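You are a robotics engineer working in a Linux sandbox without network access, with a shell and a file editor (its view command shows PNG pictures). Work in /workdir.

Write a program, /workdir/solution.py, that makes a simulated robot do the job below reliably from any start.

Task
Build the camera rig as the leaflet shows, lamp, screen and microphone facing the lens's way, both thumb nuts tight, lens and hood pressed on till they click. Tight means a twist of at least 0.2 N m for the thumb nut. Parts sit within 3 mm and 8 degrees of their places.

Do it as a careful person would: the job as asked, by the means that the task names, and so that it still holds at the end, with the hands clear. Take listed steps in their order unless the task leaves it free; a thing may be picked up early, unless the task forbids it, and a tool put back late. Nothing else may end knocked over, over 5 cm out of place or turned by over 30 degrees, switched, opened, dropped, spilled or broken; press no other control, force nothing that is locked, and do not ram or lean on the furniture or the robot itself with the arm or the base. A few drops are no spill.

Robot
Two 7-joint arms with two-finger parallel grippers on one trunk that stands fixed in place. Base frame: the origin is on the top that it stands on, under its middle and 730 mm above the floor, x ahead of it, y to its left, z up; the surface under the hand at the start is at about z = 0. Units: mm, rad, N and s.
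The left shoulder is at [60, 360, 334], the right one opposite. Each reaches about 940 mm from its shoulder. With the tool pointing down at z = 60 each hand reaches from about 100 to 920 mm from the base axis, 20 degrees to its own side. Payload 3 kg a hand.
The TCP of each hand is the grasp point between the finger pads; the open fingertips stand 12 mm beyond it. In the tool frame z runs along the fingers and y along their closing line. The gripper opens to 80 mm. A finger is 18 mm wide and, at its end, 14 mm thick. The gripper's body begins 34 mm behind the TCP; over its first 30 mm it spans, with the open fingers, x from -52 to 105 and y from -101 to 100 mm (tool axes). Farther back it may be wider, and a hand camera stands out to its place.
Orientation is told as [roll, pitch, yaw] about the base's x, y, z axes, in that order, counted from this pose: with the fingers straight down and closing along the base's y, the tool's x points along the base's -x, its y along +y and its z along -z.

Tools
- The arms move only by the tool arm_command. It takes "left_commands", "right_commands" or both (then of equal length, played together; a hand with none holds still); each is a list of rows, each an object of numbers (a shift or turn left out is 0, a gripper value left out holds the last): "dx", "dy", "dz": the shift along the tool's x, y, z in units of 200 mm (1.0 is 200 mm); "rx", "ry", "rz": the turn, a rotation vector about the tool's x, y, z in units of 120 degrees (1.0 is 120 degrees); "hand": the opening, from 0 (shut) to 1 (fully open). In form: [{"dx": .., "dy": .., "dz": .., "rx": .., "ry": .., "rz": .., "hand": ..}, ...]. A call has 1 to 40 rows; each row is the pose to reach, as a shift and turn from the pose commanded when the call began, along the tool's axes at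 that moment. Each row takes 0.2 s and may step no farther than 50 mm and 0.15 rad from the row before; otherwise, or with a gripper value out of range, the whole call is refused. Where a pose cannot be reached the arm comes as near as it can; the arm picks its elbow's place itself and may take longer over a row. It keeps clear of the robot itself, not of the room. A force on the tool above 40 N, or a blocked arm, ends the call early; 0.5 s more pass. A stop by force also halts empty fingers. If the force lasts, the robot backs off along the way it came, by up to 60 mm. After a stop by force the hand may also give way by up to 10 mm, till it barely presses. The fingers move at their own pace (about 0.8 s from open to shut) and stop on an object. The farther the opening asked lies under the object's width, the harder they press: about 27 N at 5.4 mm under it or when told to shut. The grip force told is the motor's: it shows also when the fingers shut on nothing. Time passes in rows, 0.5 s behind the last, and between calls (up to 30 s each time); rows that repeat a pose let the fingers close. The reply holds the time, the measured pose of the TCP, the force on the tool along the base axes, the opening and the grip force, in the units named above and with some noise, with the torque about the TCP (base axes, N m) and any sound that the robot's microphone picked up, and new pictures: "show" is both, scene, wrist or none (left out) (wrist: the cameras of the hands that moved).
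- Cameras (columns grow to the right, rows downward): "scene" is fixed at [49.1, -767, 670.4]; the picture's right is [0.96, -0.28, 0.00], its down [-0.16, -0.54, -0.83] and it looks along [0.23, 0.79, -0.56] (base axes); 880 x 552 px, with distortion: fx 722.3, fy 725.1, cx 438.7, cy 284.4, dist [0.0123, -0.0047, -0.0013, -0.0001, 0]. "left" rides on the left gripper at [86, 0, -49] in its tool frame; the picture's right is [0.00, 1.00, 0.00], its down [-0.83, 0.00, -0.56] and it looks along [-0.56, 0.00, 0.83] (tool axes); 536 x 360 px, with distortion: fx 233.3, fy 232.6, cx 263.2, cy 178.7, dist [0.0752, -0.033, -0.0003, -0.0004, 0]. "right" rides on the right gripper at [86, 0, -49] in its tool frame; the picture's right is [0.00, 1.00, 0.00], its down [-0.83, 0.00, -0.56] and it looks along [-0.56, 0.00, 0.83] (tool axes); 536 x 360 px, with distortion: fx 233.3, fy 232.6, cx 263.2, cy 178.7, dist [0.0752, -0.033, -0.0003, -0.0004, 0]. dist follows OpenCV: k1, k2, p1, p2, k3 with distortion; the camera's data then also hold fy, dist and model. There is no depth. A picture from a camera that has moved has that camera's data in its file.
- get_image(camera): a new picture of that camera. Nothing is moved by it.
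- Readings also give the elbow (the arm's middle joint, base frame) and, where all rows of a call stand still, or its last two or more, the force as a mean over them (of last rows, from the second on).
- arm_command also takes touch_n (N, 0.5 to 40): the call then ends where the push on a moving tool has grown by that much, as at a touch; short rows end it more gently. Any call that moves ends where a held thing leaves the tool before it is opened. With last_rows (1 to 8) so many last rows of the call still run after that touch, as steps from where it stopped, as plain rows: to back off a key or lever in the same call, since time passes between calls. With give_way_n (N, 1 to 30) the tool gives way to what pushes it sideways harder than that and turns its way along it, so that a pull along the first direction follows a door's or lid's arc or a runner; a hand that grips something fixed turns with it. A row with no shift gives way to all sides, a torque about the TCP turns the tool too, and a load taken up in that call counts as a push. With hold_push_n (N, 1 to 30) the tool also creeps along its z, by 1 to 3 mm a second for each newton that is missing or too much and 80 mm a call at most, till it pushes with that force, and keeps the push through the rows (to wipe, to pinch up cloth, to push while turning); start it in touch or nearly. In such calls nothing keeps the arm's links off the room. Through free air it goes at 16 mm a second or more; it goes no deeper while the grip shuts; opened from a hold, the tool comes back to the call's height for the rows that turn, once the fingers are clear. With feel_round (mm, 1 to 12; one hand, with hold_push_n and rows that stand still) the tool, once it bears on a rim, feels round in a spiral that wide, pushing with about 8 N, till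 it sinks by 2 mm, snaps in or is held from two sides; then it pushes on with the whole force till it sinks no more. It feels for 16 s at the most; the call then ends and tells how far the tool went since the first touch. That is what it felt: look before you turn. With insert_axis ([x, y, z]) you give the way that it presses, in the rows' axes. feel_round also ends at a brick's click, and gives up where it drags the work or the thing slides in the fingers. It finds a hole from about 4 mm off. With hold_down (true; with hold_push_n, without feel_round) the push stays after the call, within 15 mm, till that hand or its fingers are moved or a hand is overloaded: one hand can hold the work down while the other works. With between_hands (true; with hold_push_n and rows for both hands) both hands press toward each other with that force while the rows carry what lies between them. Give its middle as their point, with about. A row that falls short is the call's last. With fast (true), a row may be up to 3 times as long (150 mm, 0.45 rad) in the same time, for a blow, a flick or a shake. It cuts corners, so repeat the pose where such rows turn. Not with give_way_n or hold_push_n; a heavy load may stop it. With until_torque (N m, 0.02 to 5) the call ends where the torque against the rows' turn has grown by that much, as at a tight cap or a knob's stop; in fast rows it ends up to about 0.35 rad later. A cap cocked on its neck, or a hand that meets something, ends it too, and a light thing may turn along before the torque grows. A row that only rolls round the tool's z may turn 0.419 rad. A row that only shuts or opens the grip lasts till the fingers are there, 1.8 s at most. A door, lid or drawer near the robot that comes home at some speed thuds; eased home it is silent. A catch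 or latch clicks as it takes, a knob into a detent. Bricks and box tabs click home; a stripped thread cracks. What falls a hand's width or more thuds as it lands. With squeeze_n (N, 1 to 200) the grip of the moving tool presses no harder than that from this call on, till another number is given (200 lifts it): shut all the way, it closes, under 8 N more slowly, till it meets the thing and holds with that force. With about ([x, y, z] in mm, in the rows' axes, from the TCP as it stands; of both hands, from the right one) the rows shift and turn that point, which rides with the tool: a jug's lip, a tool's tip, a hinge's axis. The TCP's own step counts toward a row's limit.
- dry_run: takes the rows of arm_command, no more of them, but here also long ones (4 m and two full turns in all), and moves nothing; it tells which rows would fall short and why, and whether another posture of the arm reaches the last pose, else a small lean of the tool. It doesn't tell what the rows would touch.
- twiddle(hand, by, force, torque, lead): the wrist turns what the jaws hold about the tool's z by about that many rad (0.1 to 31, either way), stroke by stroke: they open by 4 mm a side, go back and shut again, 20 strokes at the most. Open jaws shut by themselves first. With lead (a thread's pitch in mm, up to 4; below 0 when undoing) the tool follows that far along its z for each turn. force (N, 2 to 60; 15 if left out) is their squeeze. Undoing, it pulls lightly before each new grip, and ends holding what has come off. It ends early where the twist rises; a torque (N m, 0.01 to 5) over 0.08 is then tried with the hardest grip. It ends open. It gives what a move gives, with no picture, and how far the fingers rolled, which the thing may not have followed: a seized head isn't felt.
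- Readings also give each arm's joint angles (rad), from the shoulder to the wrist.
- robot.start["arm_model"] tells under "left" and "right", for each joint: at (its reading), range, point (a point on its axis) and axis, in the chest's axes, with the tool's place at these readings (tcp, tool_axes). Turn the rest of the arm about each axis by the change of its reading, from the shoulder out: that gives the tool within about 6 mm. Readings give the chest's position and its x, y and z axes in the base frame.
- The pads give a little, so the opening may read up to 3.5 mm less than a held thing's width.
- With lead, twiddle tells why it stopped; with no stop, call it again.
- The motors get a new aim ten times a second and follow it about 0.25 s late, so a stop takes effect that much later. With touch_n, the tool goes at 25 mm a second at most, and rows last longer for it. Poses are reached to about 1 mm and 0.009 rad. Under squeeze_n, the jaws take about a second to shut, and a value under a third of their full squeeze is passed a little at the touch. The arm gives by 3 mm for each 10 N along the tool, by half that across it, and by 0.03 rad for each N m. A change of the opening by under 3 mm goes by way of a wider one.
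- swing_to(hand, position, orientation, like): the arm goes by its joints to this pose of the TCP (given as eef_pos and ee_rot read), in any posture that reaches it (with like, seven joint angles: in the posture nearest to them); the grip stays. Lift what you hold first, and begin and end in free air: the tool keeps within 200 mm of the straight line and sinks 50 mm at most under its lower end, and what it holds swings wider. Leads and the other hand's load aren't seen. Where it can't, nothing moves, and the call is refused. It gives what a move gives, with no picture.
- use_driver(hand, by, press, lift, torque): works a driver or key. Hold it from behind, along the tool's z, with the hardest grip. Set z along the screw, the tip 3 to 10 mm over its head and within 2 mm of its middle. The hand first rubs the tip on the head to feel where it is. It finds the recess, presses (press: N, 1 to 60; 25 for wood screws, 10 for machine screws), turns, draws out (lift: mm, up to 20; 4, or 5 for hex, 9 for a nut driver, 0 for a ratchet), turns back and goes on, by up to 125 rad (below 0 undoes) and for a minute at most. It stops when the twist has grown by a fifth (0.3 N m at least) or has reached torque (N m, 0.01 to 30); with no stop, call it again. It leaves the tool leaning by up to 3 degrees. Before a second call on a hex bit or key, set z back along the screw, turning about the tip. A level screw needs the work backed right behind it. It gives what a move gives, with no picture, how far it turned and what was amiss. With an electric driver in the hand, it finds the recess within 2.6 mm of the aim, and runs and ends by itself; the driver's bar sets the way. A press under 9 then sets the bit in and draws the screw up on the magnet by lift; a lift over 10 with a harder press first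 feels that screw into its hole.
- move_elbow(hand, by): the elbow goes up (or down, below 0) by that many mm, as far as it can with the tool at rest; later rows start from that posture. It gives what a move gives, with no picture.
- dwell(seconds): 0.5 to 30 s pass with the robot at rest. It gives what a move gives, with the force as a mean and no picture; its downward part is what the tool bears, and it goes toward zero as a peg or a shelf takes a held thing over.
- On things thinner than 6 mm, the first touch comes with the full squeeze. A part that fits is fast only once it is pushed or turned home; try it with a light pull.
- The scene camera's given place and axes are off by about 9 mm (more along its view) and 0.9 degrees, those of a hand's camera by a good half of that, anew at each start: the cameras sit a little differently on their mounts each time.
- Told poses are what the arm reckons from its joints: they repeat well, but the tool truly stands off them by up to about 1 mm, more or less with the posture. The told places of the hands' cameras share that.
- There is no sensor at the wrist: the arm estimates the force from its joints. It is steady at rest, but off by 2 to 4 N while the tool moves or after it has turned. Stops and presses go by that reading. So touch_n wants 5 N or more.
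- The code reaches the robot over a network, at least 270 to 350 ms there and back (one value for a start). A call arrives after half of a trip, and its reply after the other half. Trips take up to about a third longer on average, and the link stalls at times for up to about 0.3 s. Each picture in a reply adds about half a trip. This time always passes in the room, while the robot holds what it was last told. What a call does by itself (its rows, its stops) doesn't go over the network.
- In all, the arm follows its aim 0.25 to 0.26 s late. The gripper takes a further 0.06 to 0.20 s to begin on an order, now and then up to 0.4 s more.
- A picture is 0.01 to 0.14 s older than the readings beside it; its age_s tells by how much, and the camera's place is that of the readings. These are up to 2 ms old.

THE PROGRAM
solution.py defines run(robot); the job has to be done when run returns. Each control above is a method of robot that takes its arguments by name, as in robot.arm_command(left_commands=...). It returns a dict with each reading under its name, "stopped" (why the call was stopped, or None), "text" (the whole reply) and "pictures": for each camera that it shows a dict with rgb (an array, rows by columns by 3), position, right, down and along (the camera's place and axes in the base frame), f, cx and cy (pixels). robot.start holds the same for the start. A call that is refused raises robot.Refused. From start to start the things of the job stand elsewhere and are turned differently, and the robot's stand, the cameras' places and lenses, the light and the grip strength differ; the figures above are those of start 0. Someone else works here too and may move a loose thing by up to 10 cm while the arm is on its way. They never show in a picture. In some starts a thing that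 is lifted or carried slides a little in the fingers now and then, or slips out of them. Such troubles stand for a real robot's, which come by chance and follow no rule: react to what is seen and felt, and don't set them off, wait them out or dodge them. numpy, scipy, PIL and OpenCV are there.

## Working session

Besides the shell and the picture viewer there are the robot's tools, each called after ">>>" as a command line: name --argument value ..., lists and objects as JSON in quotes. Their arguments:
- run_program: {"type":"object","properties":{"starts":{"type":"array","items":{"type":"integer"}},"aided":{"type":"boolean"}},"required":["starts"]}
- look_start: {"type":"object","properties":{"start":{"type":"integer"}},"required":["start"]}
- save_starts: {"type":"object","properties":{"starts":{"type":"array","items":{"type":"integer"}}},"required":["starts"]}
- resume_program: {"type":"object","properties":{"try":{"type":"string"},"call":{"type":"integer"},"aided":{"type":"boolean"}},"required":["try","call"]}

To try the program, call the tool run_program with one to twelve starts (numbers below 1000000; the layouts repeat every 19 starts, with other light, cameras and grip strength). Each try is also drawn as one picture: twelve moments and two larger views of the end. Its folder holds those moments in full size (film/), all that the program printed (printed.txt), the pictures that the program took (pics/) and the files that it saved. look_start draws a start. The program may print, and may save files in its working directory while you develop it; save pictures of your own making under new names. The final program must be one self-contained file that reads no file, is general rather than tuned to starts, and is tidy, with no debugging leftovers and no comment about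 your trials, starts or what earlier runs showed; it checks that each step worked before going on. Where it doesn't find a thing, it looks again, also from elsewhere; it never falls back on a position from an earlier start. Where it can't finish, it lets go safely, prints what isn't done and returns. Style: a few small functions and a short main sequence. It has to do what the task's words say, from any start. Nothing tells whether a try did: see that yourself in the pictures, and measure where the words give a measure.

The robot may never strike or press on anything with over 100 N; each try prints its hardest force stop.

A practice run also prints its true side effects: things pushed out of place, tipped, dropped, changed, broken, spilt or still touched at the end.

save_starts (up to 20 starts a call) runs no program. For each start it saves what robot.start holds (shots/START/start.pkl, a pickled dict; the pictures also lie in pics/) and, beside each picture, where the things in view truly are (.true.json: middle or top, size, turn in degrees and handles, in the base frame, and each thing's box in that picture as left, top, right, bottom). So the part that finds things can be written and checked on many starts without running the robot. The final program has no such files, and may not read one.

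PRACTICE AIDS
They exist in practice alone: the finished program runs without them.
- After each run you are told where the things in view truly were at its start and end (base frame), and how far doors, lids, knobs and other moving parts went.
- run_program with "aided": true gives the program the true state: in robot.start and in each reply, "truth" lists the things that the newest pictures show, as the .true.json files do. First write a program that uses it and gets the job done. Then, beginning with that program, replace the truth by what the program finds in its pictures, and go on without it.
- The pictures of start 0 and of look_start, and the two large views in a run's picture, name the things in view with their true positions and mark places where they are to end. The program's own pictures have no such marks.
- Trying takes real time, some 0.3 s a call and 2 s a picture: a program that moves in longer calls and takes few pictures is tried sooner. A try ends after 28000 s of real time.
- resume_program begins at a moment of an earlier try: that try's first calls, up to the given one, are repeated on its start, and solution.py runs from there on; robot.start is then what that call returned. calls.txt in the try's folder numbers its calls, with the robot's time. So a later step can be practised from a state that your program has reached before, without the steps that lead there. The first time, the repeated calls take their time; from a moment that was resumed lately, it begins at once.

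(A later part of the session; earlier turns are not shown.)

```bash
cd /workdir; cat dev/e_vision.py
```

```text
from b_shapes import *
from d_motion import *
# ---------------------------------------------------------------- fitting shapes to pictures

ROUND = ('side grip', 'thumb nut', 'lens', 'hood', 'windscreen')
LYING_FREE = np.array([20, 20, 0, 0, 0, 20.0])
MOSTLY_HUE = np.eye(3) - 0.2


class Thing:
    """A shape at a pose; with a parent (a thing or an arm) it rides on that."""

    def __init__(self, name, shape, local, parent=None):
        self.name, self.shape, self.local, self.parent = name, shape, local, parent

    @property
    def pose(self):
        return self.local if self.parent is None else self.parent.pose @ self.local

    def lineage(self):
        return [self] + (self.parent.lineage() if isinstance(self.parent, Thing) else [])

    @property
    def centre(self):
        return apply(self.pose, self.shape.centre)

    def points(self):
        return apply(self.pose, self.shape.points)

    def cast(self, origin, rays):
        t, colour, normal = self.shape.cast(apply(inv(self.pose), origin), rays @ self.pose[:3, :3])
        return t, colour, normal @ self.pose[:3, :3].T


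class View:
    """A picture of a hand camera, with its colours scaled so that the table is 1."""

    def __init__(self, picture, arm, hidden=np.zeros((0, 4))):
        self.mount, self.tool, self.opening, self.local = arm.mount, arm.pose, arm.opening, np.eye(4)
        self.focal, self.middle = np.array([picture['f'], picture['fy']]), np.array([picture['cx'], picture['cy']])
        self.k1, self.k2, self.p1, self.p2 = picture['dist'][:4]
        rgb = picture['rgb'].astype(np.float32)
        self.size = np.array(rgb.shape[1::-1])
        self.mask = self.outline_mask(hidden)
        self.image = rgb / table_colour(rgb, self.mask)
        tone = tones(cv2.GaussianBlur(self.image, (0, 0), 0.7))
        slant, calm = edge_slant(tone)
        self.tones, self.slant, self.bare = (a.astype(np.float16) for a in (tone, slant, calm * likeness(tone, tones(COLOURS[0]))))
        self.plain = (calm > 0.4) & (tone[..., 0] > -1.1) & (np.hypot(tone[..., 1], tone[..., 2]) < 0.14)

    @property
    def camera(self):
        return self.tool @ self.mount.local @ self.local

    def pixels(self, c):
        """Pixels of points given in the camera's frame."""
        depth = np.maximum(c[..., 2], 5)
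        x, y = np.clip(c[..., 0] / depth, -1.3, 1.3), np.clip(c[..., 1] / depth, -1.0, 1.0)
        r = x * x + y * y
        gain = 1 + r * (self.k1 + self.k2 * r) + 2 * (self.p1 * y + self.p2 * x)
        return np.stack([x * gain + self.p2 * r, y * gain + self.p1 * r], -1) * self.focal + self.middle

    def project(self, points):
        return self.pixels(apply(inv(self.camera), points))

    def rays(self, pixels):
        """Rays (camera's frame, depth 1) through pixels."""
        rays = np.c_[(pixels - self.middle) / self.focal, np.ones(len(pixels))]
        for _ in range(5):
            rays[:, :2] += (pixels - self.pixels(100 * rays)) / self.focal
        return rays

    def outline_mask(self, hidden):
        """Which pixels are free of the fingers and of the hidden spheres."""
        mask = np.ones(self.size[::-1], np.uint8)
        for points in finger_hulls(self.opening):
            cv2.fillConvexPoly(mask, cv2.convexHull(self.pixels(apply(inv(self.mount.local), points)).astype(np.int32)), 0)
        for centre, radius in zip(apply(inv(self.camera), hidden[:, :3]), hidden[:, 3]):
            rim = centre + radius * unit(grid(*[(-1, -0.4, 0.4, 1)] * 3))
            if rim[:, 2].min() > 5:
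                cv2.fillConvexPoly(mask, cv2.convexHull(self.pixels(rim).astype(np.int32)), 0)
        mask[:3], mask[-3:], mask[:, :3], mask[:, -3:] = 0, 0, 0, 0
        return mask > 0

    def may_show(self, thing):
        return self.mask[self.index(self.project(apply(thing.pose, thing.shape.points[::23])))].any()

    def index(self, pixels):
        u = np.clip(np.rint(pixels).astype(int), 0, self.size - 1)
        return u[..., 1], u[..., 0]

    def sample(self, pixels):
        u = pixels.astype(np.float32)
        return cv2.remap(self.image, u[..., 0], u[..., 1], cv2.INTER_LINEAR, borderMode=cv2.BORDER_REPLICATE)


def finger_hulls(opening):
    pad = grid((-10, 10), (-1, 15.5), (-7, 13))
    shank = np.vstack([grid((-10, 10), (8, 18), (-5,)), grid((-11.5, 11.5), (15, 27.5), (-30,))])
    root = grid((-12, 12), (0, 28), (-27, -40))
    return [(p + [0, opening / 2, 0]) * [1, side, 1] for p in (pad, shank, root) for side in (1, -1)]


def table_colour(rgb, mask):
    """The usual colour of the smooth, grey, bright part of a picture."""
    soft = cv2.GaussianBlur(rgb, (0, 0), 2)
    grey = soft.mean(2)
    rough = cv2.dilate(grey, np.ones((9, 9))) - cv2.erode(grey, np.ones((9, 9)))
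    plain = mask & (rough < 0.08 * grey) & (np.ptp(soft, axis=2) < 0.3 * grey)
    plain = plain if plain.sum() > 500 else mask
    return np.median(soft[plain & (grey >= np.percentile(grey[plain], 35))], 0)


def tones(rgb):
    """Brightness and two hues on a log scale."""
    return np.log(np.maximum(rgb, 0) + 0.05) @ np.array([[1 / 3, 1, 0], [1 / 3, -1, -1], [1 / 3, 0, 1]], np.float32)


def likeness(seen, expected):
    """From 0 to 1, how well tones agree; light and gloss may pale or deepen a hue."""
    size = np.hypot(expected[..., 1], expected[..., 2]) + 1e-6
    d = seen - expected
    along = (d[..., 1] * expected[..., 1] + d[..., 2] * expected[..., 2]) / size
    across = np.maximum(d[..., 1] ** 2 + d[..., 2] ** 2 - along ** 2, 0)
    return np.exp(-0.5 * ((d[..., 0] / 0.4) ** 2 + (along / (0.055 + 0.42 * size)) ** 2 + across / (0.055 + 0.15 * size) ** 2))


def edge_slant(image):
    """For each pixel the doubled angle of the edges near it, as long as they are clear, and how calm it is there."""
    gx, gy = (ndimage.gaussian_filter(image, (0.9, 0.9, 0), order=order) for order in ((0, 1, 0), (1, 0, 0)))
    xx, xy, yy = (cv2.GaussianBlur((a * b).sum(2), (0, 0), 1.0) for a, b in ((gx, gx), (gx, gy), (gy, gy)))
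    total = xx + yy + 0.035 ** 2
    return np.stack([yy - xx, -2 * xy], -1) / total[..., None], 0.035 ** 2 / total


def trace(things, origin, rays):
    """Distance (in ray lengths), colour and normal of what the rays meet first; the table if nothing else."""
    t = np.where(rays[:, 2] < -1e-6, (origin[2] + 1) / np.maximum(-rays[:, 2], 1e-6), 1e3)
    colour, normal, ways = np.zeros(len(rays), int), np.tile(Z, (len(rays), 1)), unit(rays)
    for thing in things:
        near = np.flatnonzero(np.linalg.norm(np.cross(ways, thing.centre - origin), axis=1) < thing.shape.radius + 1)
        if len(near):
            hit = thing.cast(origin, rays[near])
            first = hit[0] < t[near]
            for old, new in zip((t, colour, normal), hit):
                old[near[first]] = new[first]
    return t, colour, normal


def shaded(colour, normal):
    return COLOURS[colour] * (0.54 + 0.46 * np.maximum(normal[..., 2:], -0.5))


def facing_edges(edges, eye):
    """Where a shape's edges appear from eye (both in its frame), their tangents, whether they face it, and whether as an outline."""
    core, tangent, a, b, radius, side = np.split(edges, (3, 6, 9, 12, 13), 1)
    sight = unit(eye - core)
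    towards = (a * sight).sum(-1), (b * sight).sum(-1)
    across, middle = unit(np.cross(tangent, sight)), unit(a + b)
    across *= np.where(side != 0, side, np.sign((across * middle).sum(-1, keepdims=True)))
    square = np.cross(tangent, np.cross(eye - core, tangent))
    lean = np.minimum(radius / np.linalg.norm(square, axis=-1, keepdims=True), 1)
    across = lean * unit(square) + np.sqrt(1 - lean ** 2) * across
    outline = (np.minimum(*towards) < 0.05) | (side[:, 0] != 0)
    shown = ((np.maximum(*towards) > 0) | (side[:, 0] != 0)) & (np.abs((tangent * sight).sum(-1)) < 0.97)
    return core + radius * np.where(outline[..., None], across, middle), tangent, shown, outline


class Match:
    """Where a picture shows the edges of a thing, looked for within reach pixels of where its pose puts them."""

    def __init__(self, view, thing, scene, reach, most=400):
        self.view, self.thing = view, thing
        eye = view.camera[:3, 3]
        points, tangent, shown, outline = facing_edges(thing.shape.edges, apply(inv(thing.pose), eye))
        world, tangent = apply(thing.pose, points), tangent @ thing.pose[:3, :3].T
        keep = np.flatnonzero(shown & view.mask[view.index(view.project(world))])
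        keep = keep[np.unique(np.linspace(0, len(keep) - 1, min(most, len(keep))).astype(int))]
        rays = world[keep] - eye
        distance = np.linalg.norm(rays, axis=1)
        pixel, soft = distance / view.focal[0], (thing.shape.edges[keep, 12] * (thing.shape.edges[keep, 13] == 0))
        aside = unit(np.cross(tangent[keep], rays))
        t, colour, normal = trace(scene, eye, np.vstack([rays + aside * (np.sign(k) * 0.45 * soft + k * pixel)[:, None] for k in (0, 0.9, -0.9, 2.4, -2.4)]))
        t, colour, look = t.reshape(5, -1), colour.reshape(5, -1), shaded(colour, normal).reshape(5, -1, 3)
        distinct = (colour[1] != colour[2]) | (np.linalg.norm(np.subtract(*normal.reshape(5, -1, 3)[1:3]), axis=1) > 0.5)
        good = distinct & ((1 - t[0]) * distance < 1 + 3 * soft) & ((1 - t[1:3].min(0)) * distance < 12)
        self.blur = np.hypot(0.5, (0.12 + np.where(outline[keep], 0.05, 0.4) * soft) / pixel)[good]
        self.index = keep[good]
        self.points, self.step, self.unsure = points[self.index], (look[1] - look[2])[good], np.isin(colour[1:3, good], UNSURE).any(0)
        narrow = (colour[1:3] != colour[3:]).any(0)[good]
        self.expected = np.clip(np.linalg.norm(self.step, axis=1) / 0.3, 0.3, 1) * np.where(narrow, 0.2, 1)
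        self.pixels = view.project(world[self.index])
        along = unit(view.project(world[self.index] + 0.2 * tangent[self.index]) - self.pixels)
        self.normals = along[:, ::-1] * [-1, 1]
        self.normals *= np.sign(((view.project((world[keep] + 0.2 * aside)[good]) - self.pixels) * self.normals).sum(1))[:, None]
        self.offsets, self.weights = self.search(along, reach) if good.any() else np.zeros((2, 0))
        self.targets = (self.pixels * self.normals).sum(1) + self.offsets

    def search(self, along, reach):
        s = np.arange(-2 * int(reach) - 6, 2 * int(reach) + 7) / 2
        line = self.pixels[:, None] + s[:, None] * self.normals[:, None]
        profile = sum(self.view.sample(line + k * along[:, None]) for k in (-1, 0, 1)) / 3
        slope = 2 * ndimage.gaussian_filter1d(profile, 1.3, axis=1, order=1)
        strength = np.linalg.norm(slope, axis=2)
        agree = (unit(slope @ MOSTLY_HUE) * unit(self.step @ MOSTLY_HUE)[:, None]).sum(2)
        sure = (~self.unsure * np.clip(np.linalg.norm(self.step, axis=1) / 0.12, 0, 1))[:, None]
        clarity = strength ** 2 / (strength ** 2 + 0.04 ** 2) * (1 - sure * (1 - np.clip(agree + 0.2, 0, 1)))
        peak = (strength >= np.roll(strength, 1, 1)) & (strength > np.roll(strength, -1, 1)) & (np.abs(s) <= reach)
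        k = (peak * clarity * strength ** 0.3 * np.exp(-(s / reach) ** 2)).argmax(1).clip(1, len(s) - 2)
        n, self.peaks = np.arange(len(k)), peak * clarity * (self.expected * 0.5 / self.blur)[:, None]
        before, at, after = strength[n, k - 1], strength[n, k], strength[n, k + 1]
        fine = np.clip((before - after) / np.minimum(2 * (before - 2 * at + after), -1e-9), -0.5, 0.5)
        return s[k] + fine / 2, clarity[n, k] * peak[n, k] * self.expected

    def linear(self):
        """The points, how far (pixels) each is from its edge, and the change of that for a shift of the point."""
        camera, world = self.view.camera, apply(self.thing.pose, self.points)
        c = apply(inv(camera), world)
        level = (self.view.pixels(c + np.vstack([0 * X, 0.01 * np.eye(3)])[:, None]) * self.normals).sum(2)
        return world, self.targets - level[0], (level[1:] - level[0]).T / 0.01 @ camera[:3, :3].T

    def support(self):
        """How much of the expected edge is there, and how much is expected."""
        return (self.weights * np.exp(-0.5 * (self.linear()[1] / (0.5 + self.blur)) ** 2)).sum(), self.expected.sum()

    def agreement(self, pivot, steps, width):
        """For each of many small steps about a pivot, how much edge lies within about width pixels of the points."""
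        world, _, gradient = self.linear()
        bump = np.exp(-0.5 * (np.arange(-8 * width, 8 * width + 1) / (2 * width)) ** 2)
        field = np.minimum(ndimage.convolve1d(self.peaks, bump, axis=1, mode='constant'), self.peaks.max(1, keepdims=True))
        at = np.rint(2 * twist_rows(world, gradient, pivot) @ steps.T).astype(int) + field.shape[1] // 2
        return np.take_along_axis(field, at.clip(0, field.shape[1] - 1), 1).sum(0)


def twist_rows(world, gradient, pivot):
    R = pivot[:3, :3]
    return np.c_[gradient @ R, np.radians(np.cross(world - pivot[:3, 3], gradient) @ R)]


class Leeway:
    """How far (mm and degrees, about a pivot in its own frame) a thing, camera mount or view may stray from an anchor."""

    def __init__(self, item, spread, pivot=np.eye(4), anchor=None):
        self.item, self.spread, self.pivot = item, np.array(spread) + 1e-6, pivot
        self.anchor = item.local if anchor is None else anchor

    def strayed(self):
        return gap(self.anchor @ self.pivot, self.item.local @ self.pivot)

    def step(self, v):
        self.item.local = self.item.local @ self.pivot @ nudge(v) @ inv(self.pivot)


def on_table(thing, spread=LYING_FREE):
    spins = thing.name in ROUND and abs(thing.pose[2, 2]) > 0.99
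    return Leeway(thing, np.multiply(spread, [1, 1, 1, 1, 1, not spins]), inv(thing.pose) @ frame(thing.centre))


def adjust(matches, leeways, scale, rounds=3):
    """Uses the leeways to make the matched edges fall into place. Returns the spreads that remain."""
    column = {leeway.item: 6 * i for i, leeway in enumerate(leeways)}
    spread = np.concatenate([leeway.spread for leeway in leeways])
    for _ in range(rounds):
        H, b = np.diag(spread ** -2.0), -np.concatenate([leeway.strayed() for leeway in leeways]) / spread ** 2
        for match in matches:
            world, miss, gradient = match.linear()
            weight = match.weights / (1 + miss ** 2 / (scale ** 2 + match.blur ** 2)) ** 2 / match.blur ** 2 / (1 + match.weights.sum() / 25)
            things, cameras = ([k for k in keys if k in column] for keys in (match.thing.lineage(), (match.view.mount, match.view)))
            J = np.hstack([twist_rows(world, gradient, k.pose @ leeways[column[k] // 6].pivot) for k in things]
                          + [-twist_rows(world, gradient, match.view.camera) for _ in cameras])
            at = np.concatenate([column[k] + np.arange(6) for k in things + cameras])
            H[np.ix_(at, at)] += J.T @ (J * weight[:, None])
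            b[at] += J.T @ (miss * weight)
        covariance = np.linalg.inv(H)
        for leeway, step in zip(leeways, (covariance @ b).reshape(-1, 6)):
            leeway.step(step)
    return np.sqrt(np.diag(covariance)).reshape(-1, 6)


def matches_of(things, views, others, reach, most):
    scene = things + [other for other in others if other not in things]
    matches = [Match(view, thing, scene, reach, most) for thing in things for view in views if view.may_show(thing)]
    return [match for match in matches if len(match.index)]


def hunt(leeway, things, views, others, spread, reach=26):
    """Tries steps of about spread all round, and takes the one that puts most edges of the things onto edges of the views."""
    matches, best = matches_of(things, views, others, reach, 250), np.zeros(6)
    for share, width in ((1, 2), (0.25, 1)) if matches else ():
        steps = best + share * np.array(spread) * RNG.normal(size=(2500, 6)) * span(0, 1, 1 / 2499)[:, None] ** 0.2
        score = sum(match.agreement(leeway.item.pose @ leeway.pivot, steps, width) for match in matches)
        best = steps[np.argmax(score * (1 - 0.012 * ((steps / (np.array(spread) + 1e-6)) ** 2).sum(1)))]
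    leeway.step(best)


def fit(leeways, views, others, reaches=(5, 3, 2), most=400, unseen=0):
    """Draws things onto their edges in the views. Returns for each the share of its edges that is then borne out, or unseen if none show."""
    things = [leeway.item for leeway in leeways if isinstance(leeway.item, Thing)]
    for reach in reaches:
        matches = matches_of(things, views, others, reach, most)
        adjust(matches, leeways, 0.4 * reach)
    sums = np.array([sum((np.array(m.support()) for m in matches if m.thing is thing), np.zeros(2)) for thing in things])
    return (sums[:, 0] + 5 * unseen) / (sums[:, 1] + 5)
```

```bash
cd /workdir; cat dev/h_find.py dev/i_bench.py
```

```text
from f_parts import *
# ---------------------------------------------------------------- finding the parts

CELL = 4.0


def some(rows, count):
    return rows[RNG.permutation(len(rows))[:count]]


def upper_skin(shape, pose):
    return shape.skin[(shape.skin[:, 6] != UNSURE[1]) & (shape.skin[:, 3:6] @ pose[2, :3] > -0.3)]


def unexplained(view, things):
    """Which pixels of a view show none of the things."""
    mask = view.mask.astype(np.uint8)
    for thing in things:
        for solid in thing.shape.solids:
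            c = apply(inv(view.camera) @ thing.pose, solid.hull)
            if c[:, 2].min() > 5:
                cv2.fillConvexPoly(mask, cv2.convexHull(np.rint(view.pixels(c)).astype(np.int32)), 0)
    return mask > 0


class Cells:
    """The space over a stretch of the table, as columns of small cubes."""

    def __init__(self, low, high):
        self.ground = grid(*[np.arange(a, b, CELL) for a, b in zip(low[:2], high)], (0,))
        self.heights = np.arange(low[2], high[2], CELL)
        self.size = np.array([len(np.arange(a, b, CELL)) for a, b in zip(low, high)])

    def seen_in(self, view):
        """Batches of the columns that a view shows, with the pixels of their cubes."""
        near = np.flatnonzero(view.mask[view.index(view.project(self.ground[:, None] + np.outer(self.heights[::8], Z)))].any(1))
        for columns in np.array_split(near, 1 + len(near) // 1500):
            yield columns, view.index(view.project(self.ground[columns, None] + np.outer(self.heights, Z)))


class Votes(Cells):
    """For each cube the share (0 to 255) of the views that show each colour there."""

    def __init__(self, views, known, low, high):
        super().__init__((*low, 0), (*high, 95))
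        self.count = np.zeros((len(self.ground), len(self.heights)), np.uint8)
        total = np.zeros((*self.count.shape, len(COLOURS)), np.uint16)
        for view in views:
            mask, tone = unexplained(view, known), view.tones.astype(np.float32)
            looks = np.stack([((likeness(tone, tones(0.85 * colour)) if k else view.bare) * mask * 255).astype(np.uint8) for k, colour in enumerate(COLOURS)], -1)
            for columns, at in self.seen_in(view):
                total[columns] += looks[at]
                self.count[columns] += mask[at]
        self.planes = np.empty(total.shape[::-1], np.uint8)
        for k, plane in enumerate(self.planes):
            plane[:] = (total[..., k] / (self.count + np.float32(0.5))).T

    def poses(self, shape, rest, yaws, others, most=900):
        """The poses that the votes favour: the shape's colours within it, the bare table round it."""
        low = lambda rows: rows[rows[:, 2] < self.heights[-1]]
        skin = upper_skin(shape, rest)
        skin = some(low(np.c_[apply(rest, skin[:, :3] - 1.5 * skin[:, 3:6]), skin[:, 6]]), 50)
        edges = apply(rest, shape.main_edges[shape.main_edges[:, 13] == 0, :3])
        edges = some(low(edges[edges[:, 2] > 3]), 40)
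        ways, outline = shape.solids[0].ring(16, 6), apply(rest, shape.points)
        rim = outline[(outline @ ways.T).argmax(0)] + 9 * ways
        rim[:, 2] = outline[:, 2].mean()
        samples = np.vstack([skin, np.c_[np.vstack([edges, rim]), np.zeros(len(edges) + len(rim))]])
        weights = np.concatenate([np.full(len(rows), weight / len(rows), np.float32) for rows, weight in ((skin, 1), (edges, -1), (rim, 0.5))])
        middle = int(np.clip(apply(rest, shape.centre)[2] / CELL, 1, 4))
        busy = ((self.planes[0, middle] < 150) & (self.count[:, middle] > 0)).reshape(self.size[:2])
        columns = np.flatnonzero(ndimage.binary_dilation(busy, iterations=3) | ~busy.any())
        for other in others:
            columns = columns[other.shape.depth(apply(inv(other.pose), self.ground[columns] + 8 * Z)) > 5]
        strides = np.array([self.size[1], 1, self.size[0] * self.size[1]])
        turns = np.array([turn(Z, yaw) for yaw in yaws])
        offsets = np.rint(apply(turns, samples[:, :3]) / CELL).astype(int) @ strides + samples[:, 3].astype(int) * self.size.prod()
        score = lambda rows: np.array([weights @ self.planes.take(row[:, None] + columns, mode='clip') for row in rows])
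        columns = np.sort(columns[np.argsort(-score(offsets[::4]).max(0))[:1500]])
        scores = score(offsets)
        k, column = np.unravel_index(np.argsort(-np.ravel(scores))[:most], (len(yaws), len(columns)))
        return moved(np.array([turn(Z, yaw) @ rest for yaw in yaws])[k], self.ground[columns[column]])


def pose_scores(shape, poses, views, masks):
    """How well edges and colours bear out the shape at each pose."""
    edges, skin = some(shape.main_edges, 70), some(upper_skin(shape, poses[0]), 50)
    expected = tones(shaded(skin[:, 6].astype(int), skin[:, 3:6] @ poses[0, :3, :3].T))
    sums = np.zeros((4, len(poses)))
    for view, mask in zip(views, masks):
        near = np.flatnonzero(view.mask[view.index(view.project(apply(poses, shape.centre[None])[:, 0]))])
        T, seen = inv(view.camera) @ poses[near], np.where(mask, 1, 0.25) * view.mask
        eye = inv(T)[:, None, :3, 3]
        points, tangent, shown, _ = facing_edges(edges, eye)
        pixels = view.pixels(apply(T, points))
        way, at = unit(view.pixels(apply(T, points + tangent)) - pixels), view.index(pixels)
        slant = view.slant[at]
        agree = slant[..., 0] * (way[..., 0] ** 2 - way[..., 1] ** 2) + 2 * slant[..., 1] * way[..., 0] * way[..., 1]
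        sums[:2, near] += [(agree * shown * mask[at]).sum(1), (shown * seen[at]).sum(1)]
        at, shown = view.index(view.pixels(apply(T, skin[:, :3]))), (unit(eye - skin[:, :3]) * skin[:, 3:6]).sum(-1) > 0.15
        like = likeness(view.tones[at], expected) - 0.5 * view.bare[at] * (skin[:, 6] != UNSURE[0])
        sums[2:, near] += [(like * shown * mask[at]).sum(1), (shown * seen[at]).sum(1)]
    return sums[0] / (sums[1] + 10) + 0.6 * sums[2] / (sums[3] + 8)


def colour_match(thing, views, others):
    """How well each colour of a thing is borne out where the views should show it."""
    skin = thing.shape.skin[thing.shape.skin[:, 6] != UNSURE[1]]
    skin = np.vstack([skin[skin[:, 6] == c][::1 + (skin[:, 6] == c).sum() // 120] for c in np.unique(skin[:, 6])])
    world, normals, colours = apply(thing.pose, skin[:, :3]), skin[:, 3:6] @ thing.pose[:3, :3].T, skin[:, 6].astype(int)
    total, count = np.zeros((2, len(COLOURS)))
    for view in views:
        eye, at = view.camera[:3, 3], view.index(view.project(world))
        t, first, _ = trace([thing, *others], eye, world - eye)
        shown = view.mask[at] & (t > 0.995) & (first == colours) & ((unit(eye - world) * normals).sum(1) > 0.2)
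        total += np.bincount(colours, shown * likeness(view.tones[at], tones(shaded(colours, normals))), len(total))
        count += np.bincount(colours, shown, len(total))
    weight = np.minimum(count, 60) ** 0.5
    return (weight * total / (count + 1e-6)).sum() / (weight.sum() + 1e-6)


def showing(views, thing, most=7):
    """The nearest views that have the thing in them."""
    return sorted((v for v in views if v.mask[v.index(v.project(thing.centre))]), key=lambda v: np.linalg.norm(v.camera[:3, 3] - thing.centre))[:most]


def settle(thing, views, others, reaches=(5, 3, 2), most=120, yaws=None):
    """Fits a roughly placed thing, also turned in ways that look alike, and returns how well it is then borne out."""
    views, others, tried = showing(views, thing), [other for other in others if other is not thing], []
    for thing.local in [thing.pose @ turn(Z, yaw) for yaw in yaws or LOOKALIKES.get(thing.name, (0,))]:
        support = fit([on_table(thing)], views, others, reaches, most)[0]
        tried.append((support + 0.6 * colour_match(thing, views, others), thing.local))
    belief, thing.local = max(tried, key=lambda t: t[0])
    return belief


def find(name, shape, rest, votes, views, others):
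    """The likeliest place of a shape that lies as rest puts it: how well it is borne out, and the thing."""
    yaws = [0] if abs(rest[2, 2]) > 0.99 and name in ROUND else span(0, 360, np.clip(250 / shape.radius, 3, 12))[1:]
    poses = votes.poses(shape, rest, yaws, others)
    scores = pose_scores(shape, poses, views, [unexplained(view, others) for view in views])
    best, top = (0.0, None), scores.max()
    for _ in range(7):
        k = scores.argmax()
        if scores[k] < 0.7 * top or best[0] > 1:
            break
        thing = Thing(name, shape, poses[k])
        best = max(best, (settle(thing, views, others), thing), key=lambda b: b[0])
        scores[np.linalg.norm(poses[:, :3, 3] - poses[k, :3, 3], axis=1) < 6] = -1
    return best


def find_clutter(views, known, low, high):
    """Points of whatever else stands on the table: cells that hardly any view shows as plain ground."""
    cells = Cells((*low, 6), (*high, 130))
    busy, plain = np.zeros((2, len(cells.ground), len(cells.heights)), np.uint8)
    for view in views:
        mask = unexplained(view, known)
        signs = ndimage.binary_erosion(mask, iterations=4) & ~view.plain, mask & view.plain
        for columns, at in cells.seen_in(view):
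            busy[columns] += signs[0][at]
            plain[columns] += signs[1][at]
    solid = (busy >= 3 + 4 * plain).reshape(cells.size)
    labels, _ = ndimage.label(solid, np.ones((3, 3, 3)))
    solid &= np.isin(np.arange(labels.max() + 1), labels[..., :4])[labels] & (np.bincount(labels.ravel()) > 40)[labels]
    columns, levels = np.nonzero((solid & ~ndimage.binary_erosion(solid)).reshape(busy.shape))
    return cells.ground[columns] + np.outer(cells.heights[levels], Z)
from g_survey import *
from h_find import *
# ---------------------------------------------------------------- the robot and what it knows of its table

MAST = Shape(cylinder(55, (0, 40), 'slate'), block((-130, 50), 34, (0, 85), 'slate'), block((-90, -4), 22, (0, 900), 'slate'), step=7).points
# Camera places for the left arm (the right one mirrors them), each with the bearing and dip of the view.
SURVEY = [((400, 430, 400), 15, 45), ((450, 340, 400), 35, 62), ((410, 380, 400), 0, 85), ((270, 300, 400), 0, 88), ((250, 80, 400), -35, 88),
          ((420, -20, 400), -60, 75), ((430, 200, 385), -45, 50), ((400, 60, 370), 0, 40), ((440, -40, 400), 55, 55), ((430, 130, 400), 85, 80)]
NEXT_DOOR = [((440, -560, 400), 0, 45), ((470, -330, 400), -15, 52)]
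# Parts that are easily told apart come first, so that they hide their pixels from the search for the others.
SEARCH_ORDER = ('baseplate', 'camera', 'release plate', 'filter', 'memory card', 'bridge bar', 'side grip', 'side grip', 'battery', 'power bank',
                'shock mount', 'thumb nut', 'thumb nut', 'windscreen', 'lens', 'monitor', 'hood', 'lamp', 'microphone')
IN_HOLDER = {name: Shape(*SHAPES[name].solids, holder) for name, holder in HOLDERS.items()}
SURE = 0.8


def sight(bearing, dip):
    return (turn(Z, bearing) @ turn(Y, dip))[:3, 0]


def camera_at(place, bearing, dip):
    """The tool pose that puts the hand camera at a place, looking along a bearing and down by dip degrees."""
    return shift(*place) @ turn(Z, bearing) @ turn(Y, dip - 55.8) @ TOOL_DOWN @ shift(*-CAMERA_MOUNT[:3, 3])


class Bench:
    """Both arms, the things of known shape, other clutter and the flat bounds of the room."""

    def __init__(self, robot):
        self.robot, self.arms = robot, [Arm(robot, side) for side in ('left', 'right')]
        self.things, self.lost, self.bounds = [], [], np.array([[*Z, 272]])
        self.clutter = self.stands = np.zeros((0, 3))
        self.parked, self.kept_free = {}, np.zeros((0, 4, 4))

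    def other(self, arm):
        return self.arms[arm is self.arms[0]]

    def named(self, name):
        return [thing for thing in self.things if thing.name == name]

    def rig(self):
        return [thing for thing in self.things if thing.lineage()[-1].name == 'baseplate']

    def standing(self, without=()):
        """The things that no hand holds."""
        return [thing for thing in self.things if thing.lineage()[-1].parent is None and thing not in without]

    def obstacles(self, arm, without=(), parked=False):
        other = self.other(arm)
        points = np.vstack([MAST, self.clutter, self.stands] + [thing.points() for thing in self.standing(without)])
        return Obstacles(points, self.bounds, self.parked[other] if parked else other.spheres())

    def look(self, arm, hide_load=False):
        picture = self.robot.get_image(camera=arm.side)['pictures'][arm.side]
        hidden = np.vstack([self.other(arm).spheres(snug=True), arm.chain.trunk_balls(), carried(arm.load + [0, 0, 0, 5], arm.pose)[:hide_load * len(arm.load)]])
        snapshot(self, arm, picture, hidden)  # dev
        return View(picture, arm, hidden)

    def go(self, arm, poses):
        """Takes the tool to the first of the poses that it can reach on a clear way; False if there is none."""
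        obstacles = self.obstacles(arm)
        postures, costs = arm.postures(np.array(poses), obstacles, arm.shape(), 8)
        return any(arm.travel(q, obstacles) for q in postures[np.isfinite(costs)][:4])

    def park(self, arm):
        home = shift(330, arm.outward * 430, 480) @ TOOL_DOWN
        if np.abs(gap(arm.pose, home)).max() > 10 and not self.go(arm, [home]):
            raise Trouble(f'the {arm.side} arm finds no way to its side')
        self.parked[arm] = arm.spheres()


def take_survey(bench, stray=0):
    """Pictures of the whole table from both hands, from places up to stray mm off the usual ones."""
    views = []
    for arm in bench.arms:
        bench.park(bench.other(arm))
        mirrored = [((x, arm.outward * y, z), arm.outward * bearing, dip) for (x, y, z), bearing, dip in SURVEY]
        for place, bearing, dip in NEXT_DOOR * (arm.side == 'right') + mirrored:
            if bench.go(arm, [camera_at(place + stray * RNG.uniform((-1, -0.5, 0), (0.3, 0.5, 0.5)), bearing, dip)]):
                views.append(bench.look(arm, hide_load=True))
    bench.park(bench.arms[1])
    return views


def table_area(bench, margin=0):
    """Low and high corner of the stretch of table in front of the leaflet."""
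    x, y = bench.named('leaflet')[0].pose[:2, 3]
    return (40, y - 520 - margin), (x + 190, y + 500)


def look_round(bench, point, nearest=270):
    """Pictures of a place from several sides."""
    views = []
    for arm in sorted(bench.arms, key=lambda arm: abs(np.linalg.norm((point - arm.chain.points[0])[:2]) - 480) + 150 * bool(arm.held)):
        if len(views) < 3:
            bench.park(bench.other(arm))
            facing = np.degrees(np.arctan2(*(point - arm.chain.points[0])[1::-1]))
            for bearing, dip in ((-75, 50), (0, 45), (0, 85), (75, 50)):
                places = [point - (nearest + more) * sight(facing + bearing, dip) for more in (0, 60, 130, 200)]
                if bench.go(arm, [camera_at(place, facing + bearing, dip) for place in places]):
                    views.append(bench.look(arm, hide_load=True))
    return views


def look_across(bench, arm):
    """A picture from the other hand (if it has room) of what a hand holds, from where much of it shows beside the fingers."""
    other, part, hand = bench.other(arm), arm.held, carried(hand_balls(arm.opening), arm.pose)
    points, offers = some(part.points(), 50), []
    for bearing, dip, distance in grid(span(0, 340, 20), (5, 18, 32), (190, 250, 330)):
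        eye = part.centre - distance * sight(bearing, dip)
        past_hand = np.linalg.norm(np.cross(unit(points - eye)[:, None], hand[:, :3] - eye), axis=2) > hand[:, 3]
        shown = past_hand.all(1) & (trace(bench.standing(), eye, points - eye)[0] > 1)
        offers.append((shown.mean() * np.clip(0.3 + abs(sight(bearing, dip) @ arm.pose[:3, 1]), 0, 1) / distance, camera_at(eye, bearing, dip + 18)))
    poses = [pose for _, pose in sorted(offers, key=lambda offer: -offer[0])[:110]]
    views = [bench.look(other)] if bench.go(other, poses) else []
    bench.park(other)
    return views


def find_part(name, votes, views, others):
    return find(name, IN_HOLDER.get(name, SHAPES[name]), shift(z=5 * (name in HOLDERS)), votes, views, others)


def find_parts(bench, views, enough):
    """Adds the parts that are not yet known. Returns the others: their names and the likeliest things."""
    votes, doubtful = Votes(views, bench.things, *table_area(bench)), []
    wanted = [(name, SURE) for k, name in enumerate(SEARCH_ORDER) if SEARCH_ORDER[:k + 1].count(name) > len(bench.named(name))]
    for k, (name, least) in enumerate(wanted):
        belief, thing = find_part(name, votes, views, bench.things)
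        log('found', name, float(belief)) if belief < 0.85 else None  # dev
        if belief > least:
            bench.things.append(thing)
        elif [name for name, _ in wanted[:k + 1]].count(name) <= SEARCH_ORDER.count(name):
            wanted.append((name, enough))
        else:
            doubtful.append((name, thing))
    return doubtful


def map_room(bench, views):
    """Sharpens the camera mounts on the parts, and notes the walls and the clutter."""
    parts = [thing for thing in bench.things if thing.name in SHAPES]
    fit([on_table(part) for part in parts] + [Leeway(arm.mount, (3, 3, 3, 0.5, 0.5, 0.5)) for arm in bench.arms]
        + [Leeway(view, (0.4, 0.4, 0.4, 0.06, 0.06, 0.06)) for view in views], views, bench.things, (3, 2), 150)
    for arm in bench.arms:
        arm.mount.seat = arm.mount.local
    fit([on_table(leaflet, (4, 4, 0, 0, 0, 0.5)) for leaflet in bench.named('leaflet')], views, bench.things)
    clutter = find_clutter(views, bench.things, *table_area(bench, 220))
    apart = cKDTree(np.vstack([thing.points()[:, :2] for thing in bench.things])).query(clutter[:, :2])[0]
    bench.clutter = clutter[(apart > 22) & (clutter @ bench.bounds[1, :3] - bench.bounds[1, 3] > 140)]
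    bench.bounds[0, 3] = 0


def note_walls(bench):
    """Takes the back wall to be right behind the leaflets' stands, and the left wall some way from the first leaflet."""
    feet = np.array([shift(*leaflet.pose[:2, 3]) @ turn(Z, heading(leaflet.pose)) for leaflet in bench.named('leaflet')])
    back = max(apply(feet, CHEEKS)[..., 0].max(), (feet[:, 0, 3].min() + 224) * (len(feet) > 1))
    bench.bounds = np.array([bench.bounds[0], [*-X, -back], [*-Y, -feet[0, 1, 3] - 635]])
    bench.stands = apply(feet, CHEEKS).reshape(-1, 3)


def explore(bench):
    """Looks the table over till the leaflet and all parts are found."""
    for arm in bench.arms:
        arm.move(moved(arm.pose, Z * max(0, 400 - arm.pose[2, 3])))
    views, doubtful = [], []
    for k, enough in enumerate((SURE, 0.75, 0.7, 0.62, 0.55)):
        places = [thing.centre for _, thing in doubtful if thing]
        views += sum((look_round(bench, place) for place in places), []) if places and k != 3 else take_survey(bench, 25 * k)
        bench.things = bench.things or find_leaflets(calibrate(bench.arms, views), views)
        doubtful = [('leaflet', None)]
        if bench.things:
            note_walls(bench)
            doubtful = find_parts(bench, views, enough)
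        if not doubtful:
            map_room(bench, views)
            save(bench, '_explored')  # dev
            return
    raise Stuck('these are nowhere to be seen: ' + ', '.join(name for name, _ in doubtful))
```

```bash
cd /workdir; cat dev/j_plan.py dev/m_main.py
```

```text
from i_bench import *
# ---------------------------------------------------------------- choosing how to hold a part

TILTS = span(-60, 60, 12)
SPINS = np.array([turn(Z, yaw) for yaw in range(0, 360, 15)])
BY_X, BY_Y = turn(Z, 90), np.eye(4)
# Pinches: width, lie of the closing line, the pads' middle, its sideways shifts, the level that the tips stay above, awkwardness.
PINCHES = {
    'baseplate': [(18, BY_X, (55, 38, 112), (0,), 14, 0), (18, BY_Y, (55, 38, 112), (0,), 14, 0.3)],
    'release plate': [(70, BY_X, (0, 0, 0), (0, 11, -11), 0, 0), (40, BY_Y, (0, 0, 0), (0, 20, -20), 0, 0), (32, BY_X, (0, 0, 12), (0,), 11.5, 0.3),
                      (10, BY_Y, (0, 0, 12), (0,), 11.5, 0.5)],
    'power bank': [(32, BY_Y, (0, 0, 30), (0, 16, -16), 13, 0), (60, BY_X, (0, 0, 30), (0,), 13, 0)],
    'camera': [(53, BY_Y, (0, -3.5, 51), (0,), 0, 0), (46, BY_Y, (0, 0, 56), (38, -38), 0, 0.8)],
    'memory card': [(2.2, BY_X, (0, 0, 31), (0,), 20, 0)],
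    'battery': [(18, BY_X, (0, 0, 40), (0,), 30, 0), (30, BY_Y, (0, 0, 40), (0,), 30, 0)],
    'side grip': [(27.8, BY_Y, (0, 0, 79), (0,), 0, 0)],
    'bridge bar': [(36, BY_Y, (0, 0, 0), (0, 20, -20, 45, -45, 70, -70), -0.5, 0), (12, BY_X, (-24, 0, 8), (0,), 7.5, 1)],
    'thumb nut': [(27, BY_Y, (0, 0, 0), (0,), 3, 0)],
    'lens': [(48, BY_Y, (0, 0, 28), (0,), 8, 0)],
    'hood': [(53.6, BY_Y, (0, 0, 15), (0,), 0, 0)],
    'shock mount': [(24, BY_Y, (0, 0, 13), (0,), 0, 0), (20, BY_X, (0, 0, 13), (0,), 0, 0)],
    'lamp': [(56, BY_X, (0, 0, 40), (0,), 0, 0), (22, BY_Y, (0, 0, 42), (0, 12, -12), 0, 0.2)],
    'microphone': [(19, BY_X, (0, 0, 25), (0, 22), 0, 0)] + [(width, BY_X @ turn(X, roll), (0, 0, 25.5), (aside,), 0, 1)
                                                              for width, aside in ((19, 22), (17, -24)) for roll in (0, -24, 24)],
    'filter': [(3, BY_Y, (0, 0, 54), (0, 12, -12), 48, 0)],
    'windscreen': [(29.2, BY_Y, (0, 0, 19), (0,), 0, 0)],
    'monitor': [(20, BY_Y, (0, 0, 48), (0, 25, -25), 0, 0)],
}
STRETCH = span(0, 240, 8)
ROOMY = 18.0


class Hold:
    """The tool's pose in a part's frame, the width between the pads and how awkward it is."""

    def __init__(self, pose, width, cost=0.0):
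        self.pose, self.width, self.cost = pose, width, cost


def symmetries(name):
    return SPINS[::1 if name in ROUND else 24 if name in ONE_WAY else 12]


def loose_parts(bench, but=None):
    """The parts that stand on the table by themselves and may be set aside."""
    return [thing for thing in bench.things if thing.name in PINCHES and thing.name not in ('baseplate', *HOLDERS) and thing.parent is None and thing is not but]


def holds(part, tilts=TILTS, back=3, up=0):
    """Ways to hold a part that stands upright, with the pads' middle back mm short of the pinch and up mm above it."""
    found = []
    for width, lie, middle, shifts, level, cost in PINCHES[part.name]:
        for aside, flip, tilt in itertools.product(shifts, (0, 180)[:1 + (part.name in ONE_WAY)], tilts):
            lift = max(up, level + 1.5 + 9 * np.abs(turn(Y, tilt)[0, :3]).sum() - middle[2])
            pose = shift(*middle) @ lie @ shift(aside, 0, lift) @ turn(Z, flip) @ turn(Y, tilt) @ TOOL_DOWN @ shift(z=-back)
            body = carried(HAND_BALLS, pose)
            if (np.minimum(part.shape.depth(body[:, :3]), body[:, 2] - 1.7) - body[:, 3]).min() > 1:
                found.append(Hold(pose, width, cost + abs(tilt) / 100 + 0.1 * (tilt < 0) + abs(aside) / 50))
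    return found


def cover(shape):
    """Small spheres all over a shape."""
    points = shape.points[np.unique(np.rint(shape.points / 7), axis=0, return_index=True)[1]]
    return np.c_[points, np.full(len(points), 1.0)]


def clearance(obstacles, poses, opening):
    """Room round the hand at each pose; the fingers may come 2.5 mm closer to things than the body."""
    shape = hand_balls(opening)
    return np.minimum(obstacles.hand_room(poses, shape[:len(HAND_BALLS)]) - 2.5, obstacles.hand_room(poses, shape[len(HAND_BALLS):]))


def way_out(obstacles, pose, way, length, opening, load=np.zeros((0, 4))):
    """Shifts that lead length mm along way and then up to where hand and load have most room, and the least room on them; None if blocked."""
    offsets = np.outer(np.minimum(STRETCH, length), way) + np.outer(np.maximum(STRETCH - length, 0), Z)
    poses, rooms, best = moved(np.tile(pose, (len(offsets), 1, 1)), offsets), [], (2.0, None)
    for i, out in enumerate(STRETCH >= length):
        if i % 5 == 0:
            rooms.extend(clearance(obstacles, poses[i:i + 5], opening))
        room = min(rooms[i], obstacles.hand_room(poses[i:i + 1], load)[0]) if out and len(load) else rooms[i]
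        if out and room > best[0] + 1:
            best = room, (np.array([length * way, offsets[i]]), min(rooms[:i + 1]))
        if room < 0.2 or best[0] > ROOMY:
            break
    return best[1]


class Stop:
    """Where a hand picks up or sets down: the hold, the part's pose, the opening, and the ways out when empty and when laden."""

    def __init__(self, hold, part_pose, opening, load, empty, laden):
        self.hold, self.part_pose, self.pose, self.opening, self.load = hold, part_pose, part_pose @ hold.pose, opening, load
        self.empty, self.laden, self.cost = empty[0], laden[0], hold.cost / 2 + 1.5 / (1 + min(empty[1], laden[1]))
        self.arm, self.postures, self.askew = None, None, False

    def sweep(self):
        """Spheres that cover what the arm and its load pass through."""
        hand, spheres = hand_balls(self.opening), [self.arm.chain.link_balls(self.postures[:1])[1][0] + [0, 0, 0, 4]]
        for way, shape in ((self.empty, hand), (self.laden, np.vstack([hand, self.load]))):
            spheres += [carried(shape, moved(self.pose, share * offset)) for offset in way for share in (0, 0.33, 0.67, 1)]
        return np.vstack(spheres)


def reachable(arm, obstacles, stops):
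    """Copies of those stops whose ways the arm can follow, with its postures at the stop and at the ends of both ways."""
    shape, poses = HAND_BALLS[::6], np.array([stop.pose for stop in stops])
    q, cost = arm.postures(poses, obstacles, shape, -8)
    postures = [q]
    for ways in np.array([(stop.empty, stop.laden) for stop in stops]).transpose(1, 2, 0, 3):
        end = q
        for offsets in ways:
            end, ok = arm.chain.solve(moved(poses, offsets), end, 7)
            cost[~ok | (arm.chain.slack(end) < 0.05) | (obstacles.arm_room(arm.chain, end, shape) < -8)] = np.inf
        postures.append(end)
    failures = sum((np.abs(poses - shunned).max(1) < [0.3, 0.3, 0.3, 25]).all(1) for shunned in arm.shunned)
    cost += np.where(failures < 2, 2 * failures, np.inf)
    for k in np.flatnonzero(np.isfinite(cost)):
        stop = copy.copy(stops[k])
        stop.arm, stop.postures, stop.cost = arm, np.array(postures)[:, k], stop.cost + cost[k]
        yield stop


def stops_at(bench, part, poses, options, wider, length, without=(), lifted=True, yaws=(0,)):
    """Stops for the optional holds on a part at any of the poses, turned by any of the yaws about the pinch.

    The fingers open by wider mm, the part leaves by length mm along its own z, and the things without are ignored.
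    """
    arms = [part.parent] if part.parent in bench.arms else bench.arms
    obstacles, spheres, stops = bench.obstacles(arms[0], [part, *without], parked=True), cover(SHAPES[part.name]), []
    for hold in options:
        opening, load, pivot = min(80, hold.width + wider), carried(spheres, inv(hold.pose)), shift(*hold.pose[:2, 3])
        turned = np.vstack([poses @ pivot @ turn(Z, yaw) @ inv(pivot) for yaw in yaws])
        for part_pose in turned[clearance(obstacles, turned @ hold.pose, opening) > 0.2]:
            pose = part_pose @ hold.pose
            empty = way_out(obstacles, pose, -pose[:3, 2], 56, opening) or way_out(obstacles, pose, Z, 56, opening)
            laden = way_out(obstacles, pose, part_pose[:3, 2], length, opening, load) if empty and lifted else empty
            if empty and not laden and len(yaws) > 1:
                laden = way_out(obstacles, pose, unit(0.3 * Z - pose[:3, 2]), 56, hold.width, load)
            if laden:
                stops.append(Stop(hold, part_pose, opening, load, empty, laden))
    return [stop for arm in arms if stops for stop in reachable(arm, bench.obstacles(arm, [part, *without], parked=True), stops)]


def picks_of(bench, part, options, without=()):
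    return stops_at(bench, part, part.pose @ symmetries(part.name), options, 14, 24, without)


def awkward_picks(bench, part, without):
    """Stops at a part that is hard to get at: steep or shallow pinches, or fingers that come askew and turn it as they shut."""
    options = [hold for back, up in ((3, 0), (8, 0), (8, 6)) for hold in holds(part, span(-72, 72, 12), back, up)
               if part.shape.depth(apply(hold.pose, 7 * Z)) < 0]
    itself, others = Obstacles(part.points(), bench.bounds, None), bench.obstacles(bench.arms[0], [part, *without])
    bench = copy.copy(bench)
    bench.parked = {arm: spheres - [0, 0, 0, 20] for arm, spheres in bench.parked.items()}
    for wider, yaws in ((10, (0, -5, 5)), (22, (-18, 18, -26, 26, -34, 34)), (55, (-25, 25, -45, 45))):
        stops = [stop for stop in stops_at(bench, part, part.pose @ symmetries(part.name), options, wider, 24, without, yaws=yaws)
                 if others.hand_room(moved(stop.pose, 6 * Z)[None], stop.load)[0] > 2
                 and clearance(itself, np.array([moved(stop.pose, share * stop.empty[0]) for share in (0, 0.2, 0.4)]), stop.opening).min() > 1]
        for stop in stops:
            stop.askew = True
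        if stops:
            return stops
    return []


def places_for(bench, part, step, options, without=()):
    if part.name == 'thumb nut':
        options = [hold for hold in options if hold.pose[2, 2] < -0.998 and abs(hold.pose[0, 3]) < 2]
    return stops_at(bench, part, step.goal(bench) @ symmetries(part.name), options, 7, step.depth + 14, without)


def cheapest(stops):
    return min(stops, key=lambda stop: stop.cost, default=None)


def best_pair(picks, places):
    """The cheapest pick and place that share arm and hold; None if there are none."""
    best = {(stop.arm, stop.hold): stop for stop in sorted(places, key=lambda stop: -stop.cost)}
    pairs = [(pick, best[pick.arm, pick.hold]) for pick in picks if (pick.arm, pick.hold) in best]
    return min(pairs, key=lambda pair: pair[0].cost + pair[1].cost, default=None)


def note_blockers(stops, things):
    """Notes for each stop which of the things are in its way, and adds their number to its cost."""
    for stop in stops:
        spheres = stop.sweep()
        stop.blockers = []
        for thing in things:
            near = spheres[np.linalg.norm(spheres[:, :3] - thing.centre, axis=1) < spheres[:, 3] + thing.shape.radius + 5]
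            if len(near) and (thing.shape.depth(apply(inv(thing.pose), near[:, :3])) - near[:, 3]).min() < 4:
                stop.blockers.append(thing)
        stop.cost += len(stop.blockers)
    return stops


def free_spots(bench, part, count=10):
    """Poses on the table with room all round, away from the rig and its front, best first."""
    leaflet, bases = bench.named('leaflet')[0].pose, np.vstack([bench.named('baseplate')[0].pose[None], bench.kept_free])
    spots = grid(span(180, leaflet[0, 3] + 80, 20), leaflet[1, 3] + span(-330, 370, 20))
    trunks = [apply(shift(*arm.chain.points[0]), 90 * cylinder(90, (0, 1), 'white').ring(90, 10)) for arm in bench.arms]
    points = np.vstack([bench.obstacles(bench.arms[0], [part]).tree.data, *trunks, *apply(bases, SHAPES['baseplate'].points[::9])])
    room = cKDTree(points[:, :2]).query(spots)[0] - np.hypot(*SHAPES[part.name].points[:, :2].T).max()
    x, y, _ = apply(inv(bases[-1]), np.c_[spots, 0 * room]).T
    from_rig = np.hypot(np.maximum(np.abs(x) - 100, 0), np.maximum(np.abs(y + 90) - 150, 0))
    from_trunk = np.min([np.linalg.norm(spots - arm.chain.points[0][:2], axis=1) for arm in bench.arms], 0)
    score = np.where(room > 12, np.minimum(room, 90) + 0.4 * np.minimum(from_rig, 110) + 0.3 * np.minimum(from_trunk, 300), -np.inf)
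    for _ in range(count):
        best = spots[score.argmax()]
        if np.isfinite(score.max()):
            yield shift(*best)
        score[np.linalg.norm(spots - best, axis=1) < 45] = -np.inf
from l_steps import *
# ---------------------------------------------------------------- the job


def look_again(bench, thing):
    """Finds a thing, with all that rides on it, that is no longer where it was: first round that place, then all over the table."""
    group = [other for other in bench.things if thing in other.lineage()]
    shape = Shape(*[solid.placed(inv(thing.pose) @ other.pose) for other in group for solid in other.shape.solids])
    others, place = [other for other in bench.standing() if other not in group], thing.centre * [1, 1, 0]
    for stray in (None, 0, 70):
        views = look_round(bench, place, 240 + shape.radius) if stray is None else take_survey(bench, stray)
        area = (place[:2] - 170 - shape.radius, place[:2] + 170 + shape.radius) if stray is None else table_area(bench)
        belief, found = find(thing.name, shape, shift(z=-thing.shape.points[:, 2].min()), Votes(views, others, *area), views, others)
        log('look again', thing.name, belief, found and found.pose[:3, 3])  # dev
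        if belief > 0.7:
            thing.local = found.pose
            return
    raise Stuck(f'the {thing.name} is nowhere to be seen')


def recover(bench, trouble):
    """Gets the hands out of where they are, and finds what was lost."""
    if isinstance(trouble, Lost) and trouble.thing not in bench.lost:
        bench.lost.append(trouble.thing)
    for arm in bench.arms:
        if arm.held and arm.is_empty():
            bench.lost += [arm.held] * (arm.held not in bench.lost)
            arm.held.parent, arm.held.local = None, shift(*arm.held.centre[:2])
            arm.held, arm.load = None, arm.load[:0]
        arm.back_out()
    while bench.lost:
        look_again(bench, bench.lost[0])
        bench.lost.pop(0)


def persist(bench, task, *arguments):
    """Does a task, starting it afresh after any trouble."""
    trouble = None
    for _ in range(10):
        try:
            if trouble:
                recover(bench, trouble)
            return task(bench, *arguments)
        except Stuck:
            raise
        except (Trouble, bench.robot.Refused) as new:
            trouble = new
            print(f'{trouble}; trying again')
            log('!!!!!', trouble)  # dev
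    raise Stuck(str(trouble))


def carry_out(bench, step):
    for arm in bench.arms:
        if arm.held and arm.held.name == step.name and places_for(bench, arm.held, step, [arm.hold]):
            return put_on(bench, arm, step)
        if arm.held:
            put_away(bench, arm)
    part, stop = arrange(bench, step)
    pick(bench, part, stop)
    put_on(bench, stop.arm, step)


def withdraw(bench, arm):
    """Stands down what the hand holds and takes the arm to its side."""
    arm.back_out()
    if arm.held:
        put_away(bench, arm)
    bench.park(arm)


def run(robot):
    bench, to_do = Bench(robot), list(STEPS)
    bench, to_do = begin(bench, to_do, globals())  # dev
    try:
        persist(bench, explore)
        persist(bench, rescue_parts)
        while to_do:
            bench.done = len(STEPS) - len(to_do); save(bench, f'_{bench.done}')  # dev
            persist(bench, carry_out, to_do[0])
            to_do.pop(0)
    except Stuck as trouble:
        print(f'Stopped, because {trouble}. Not fitted: {", ".join(step.name for step in to_do)}.')
    for arm in sorted(bench.arms, key=lambda arm: not arm.held):
        try:
            persist(bench, withdraw, arm)
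        except Stuck as trouble:
            print(f'The {arm.side} arm stays where it is, because {trouble}.')
    save(bench, '_end')  # dev
```

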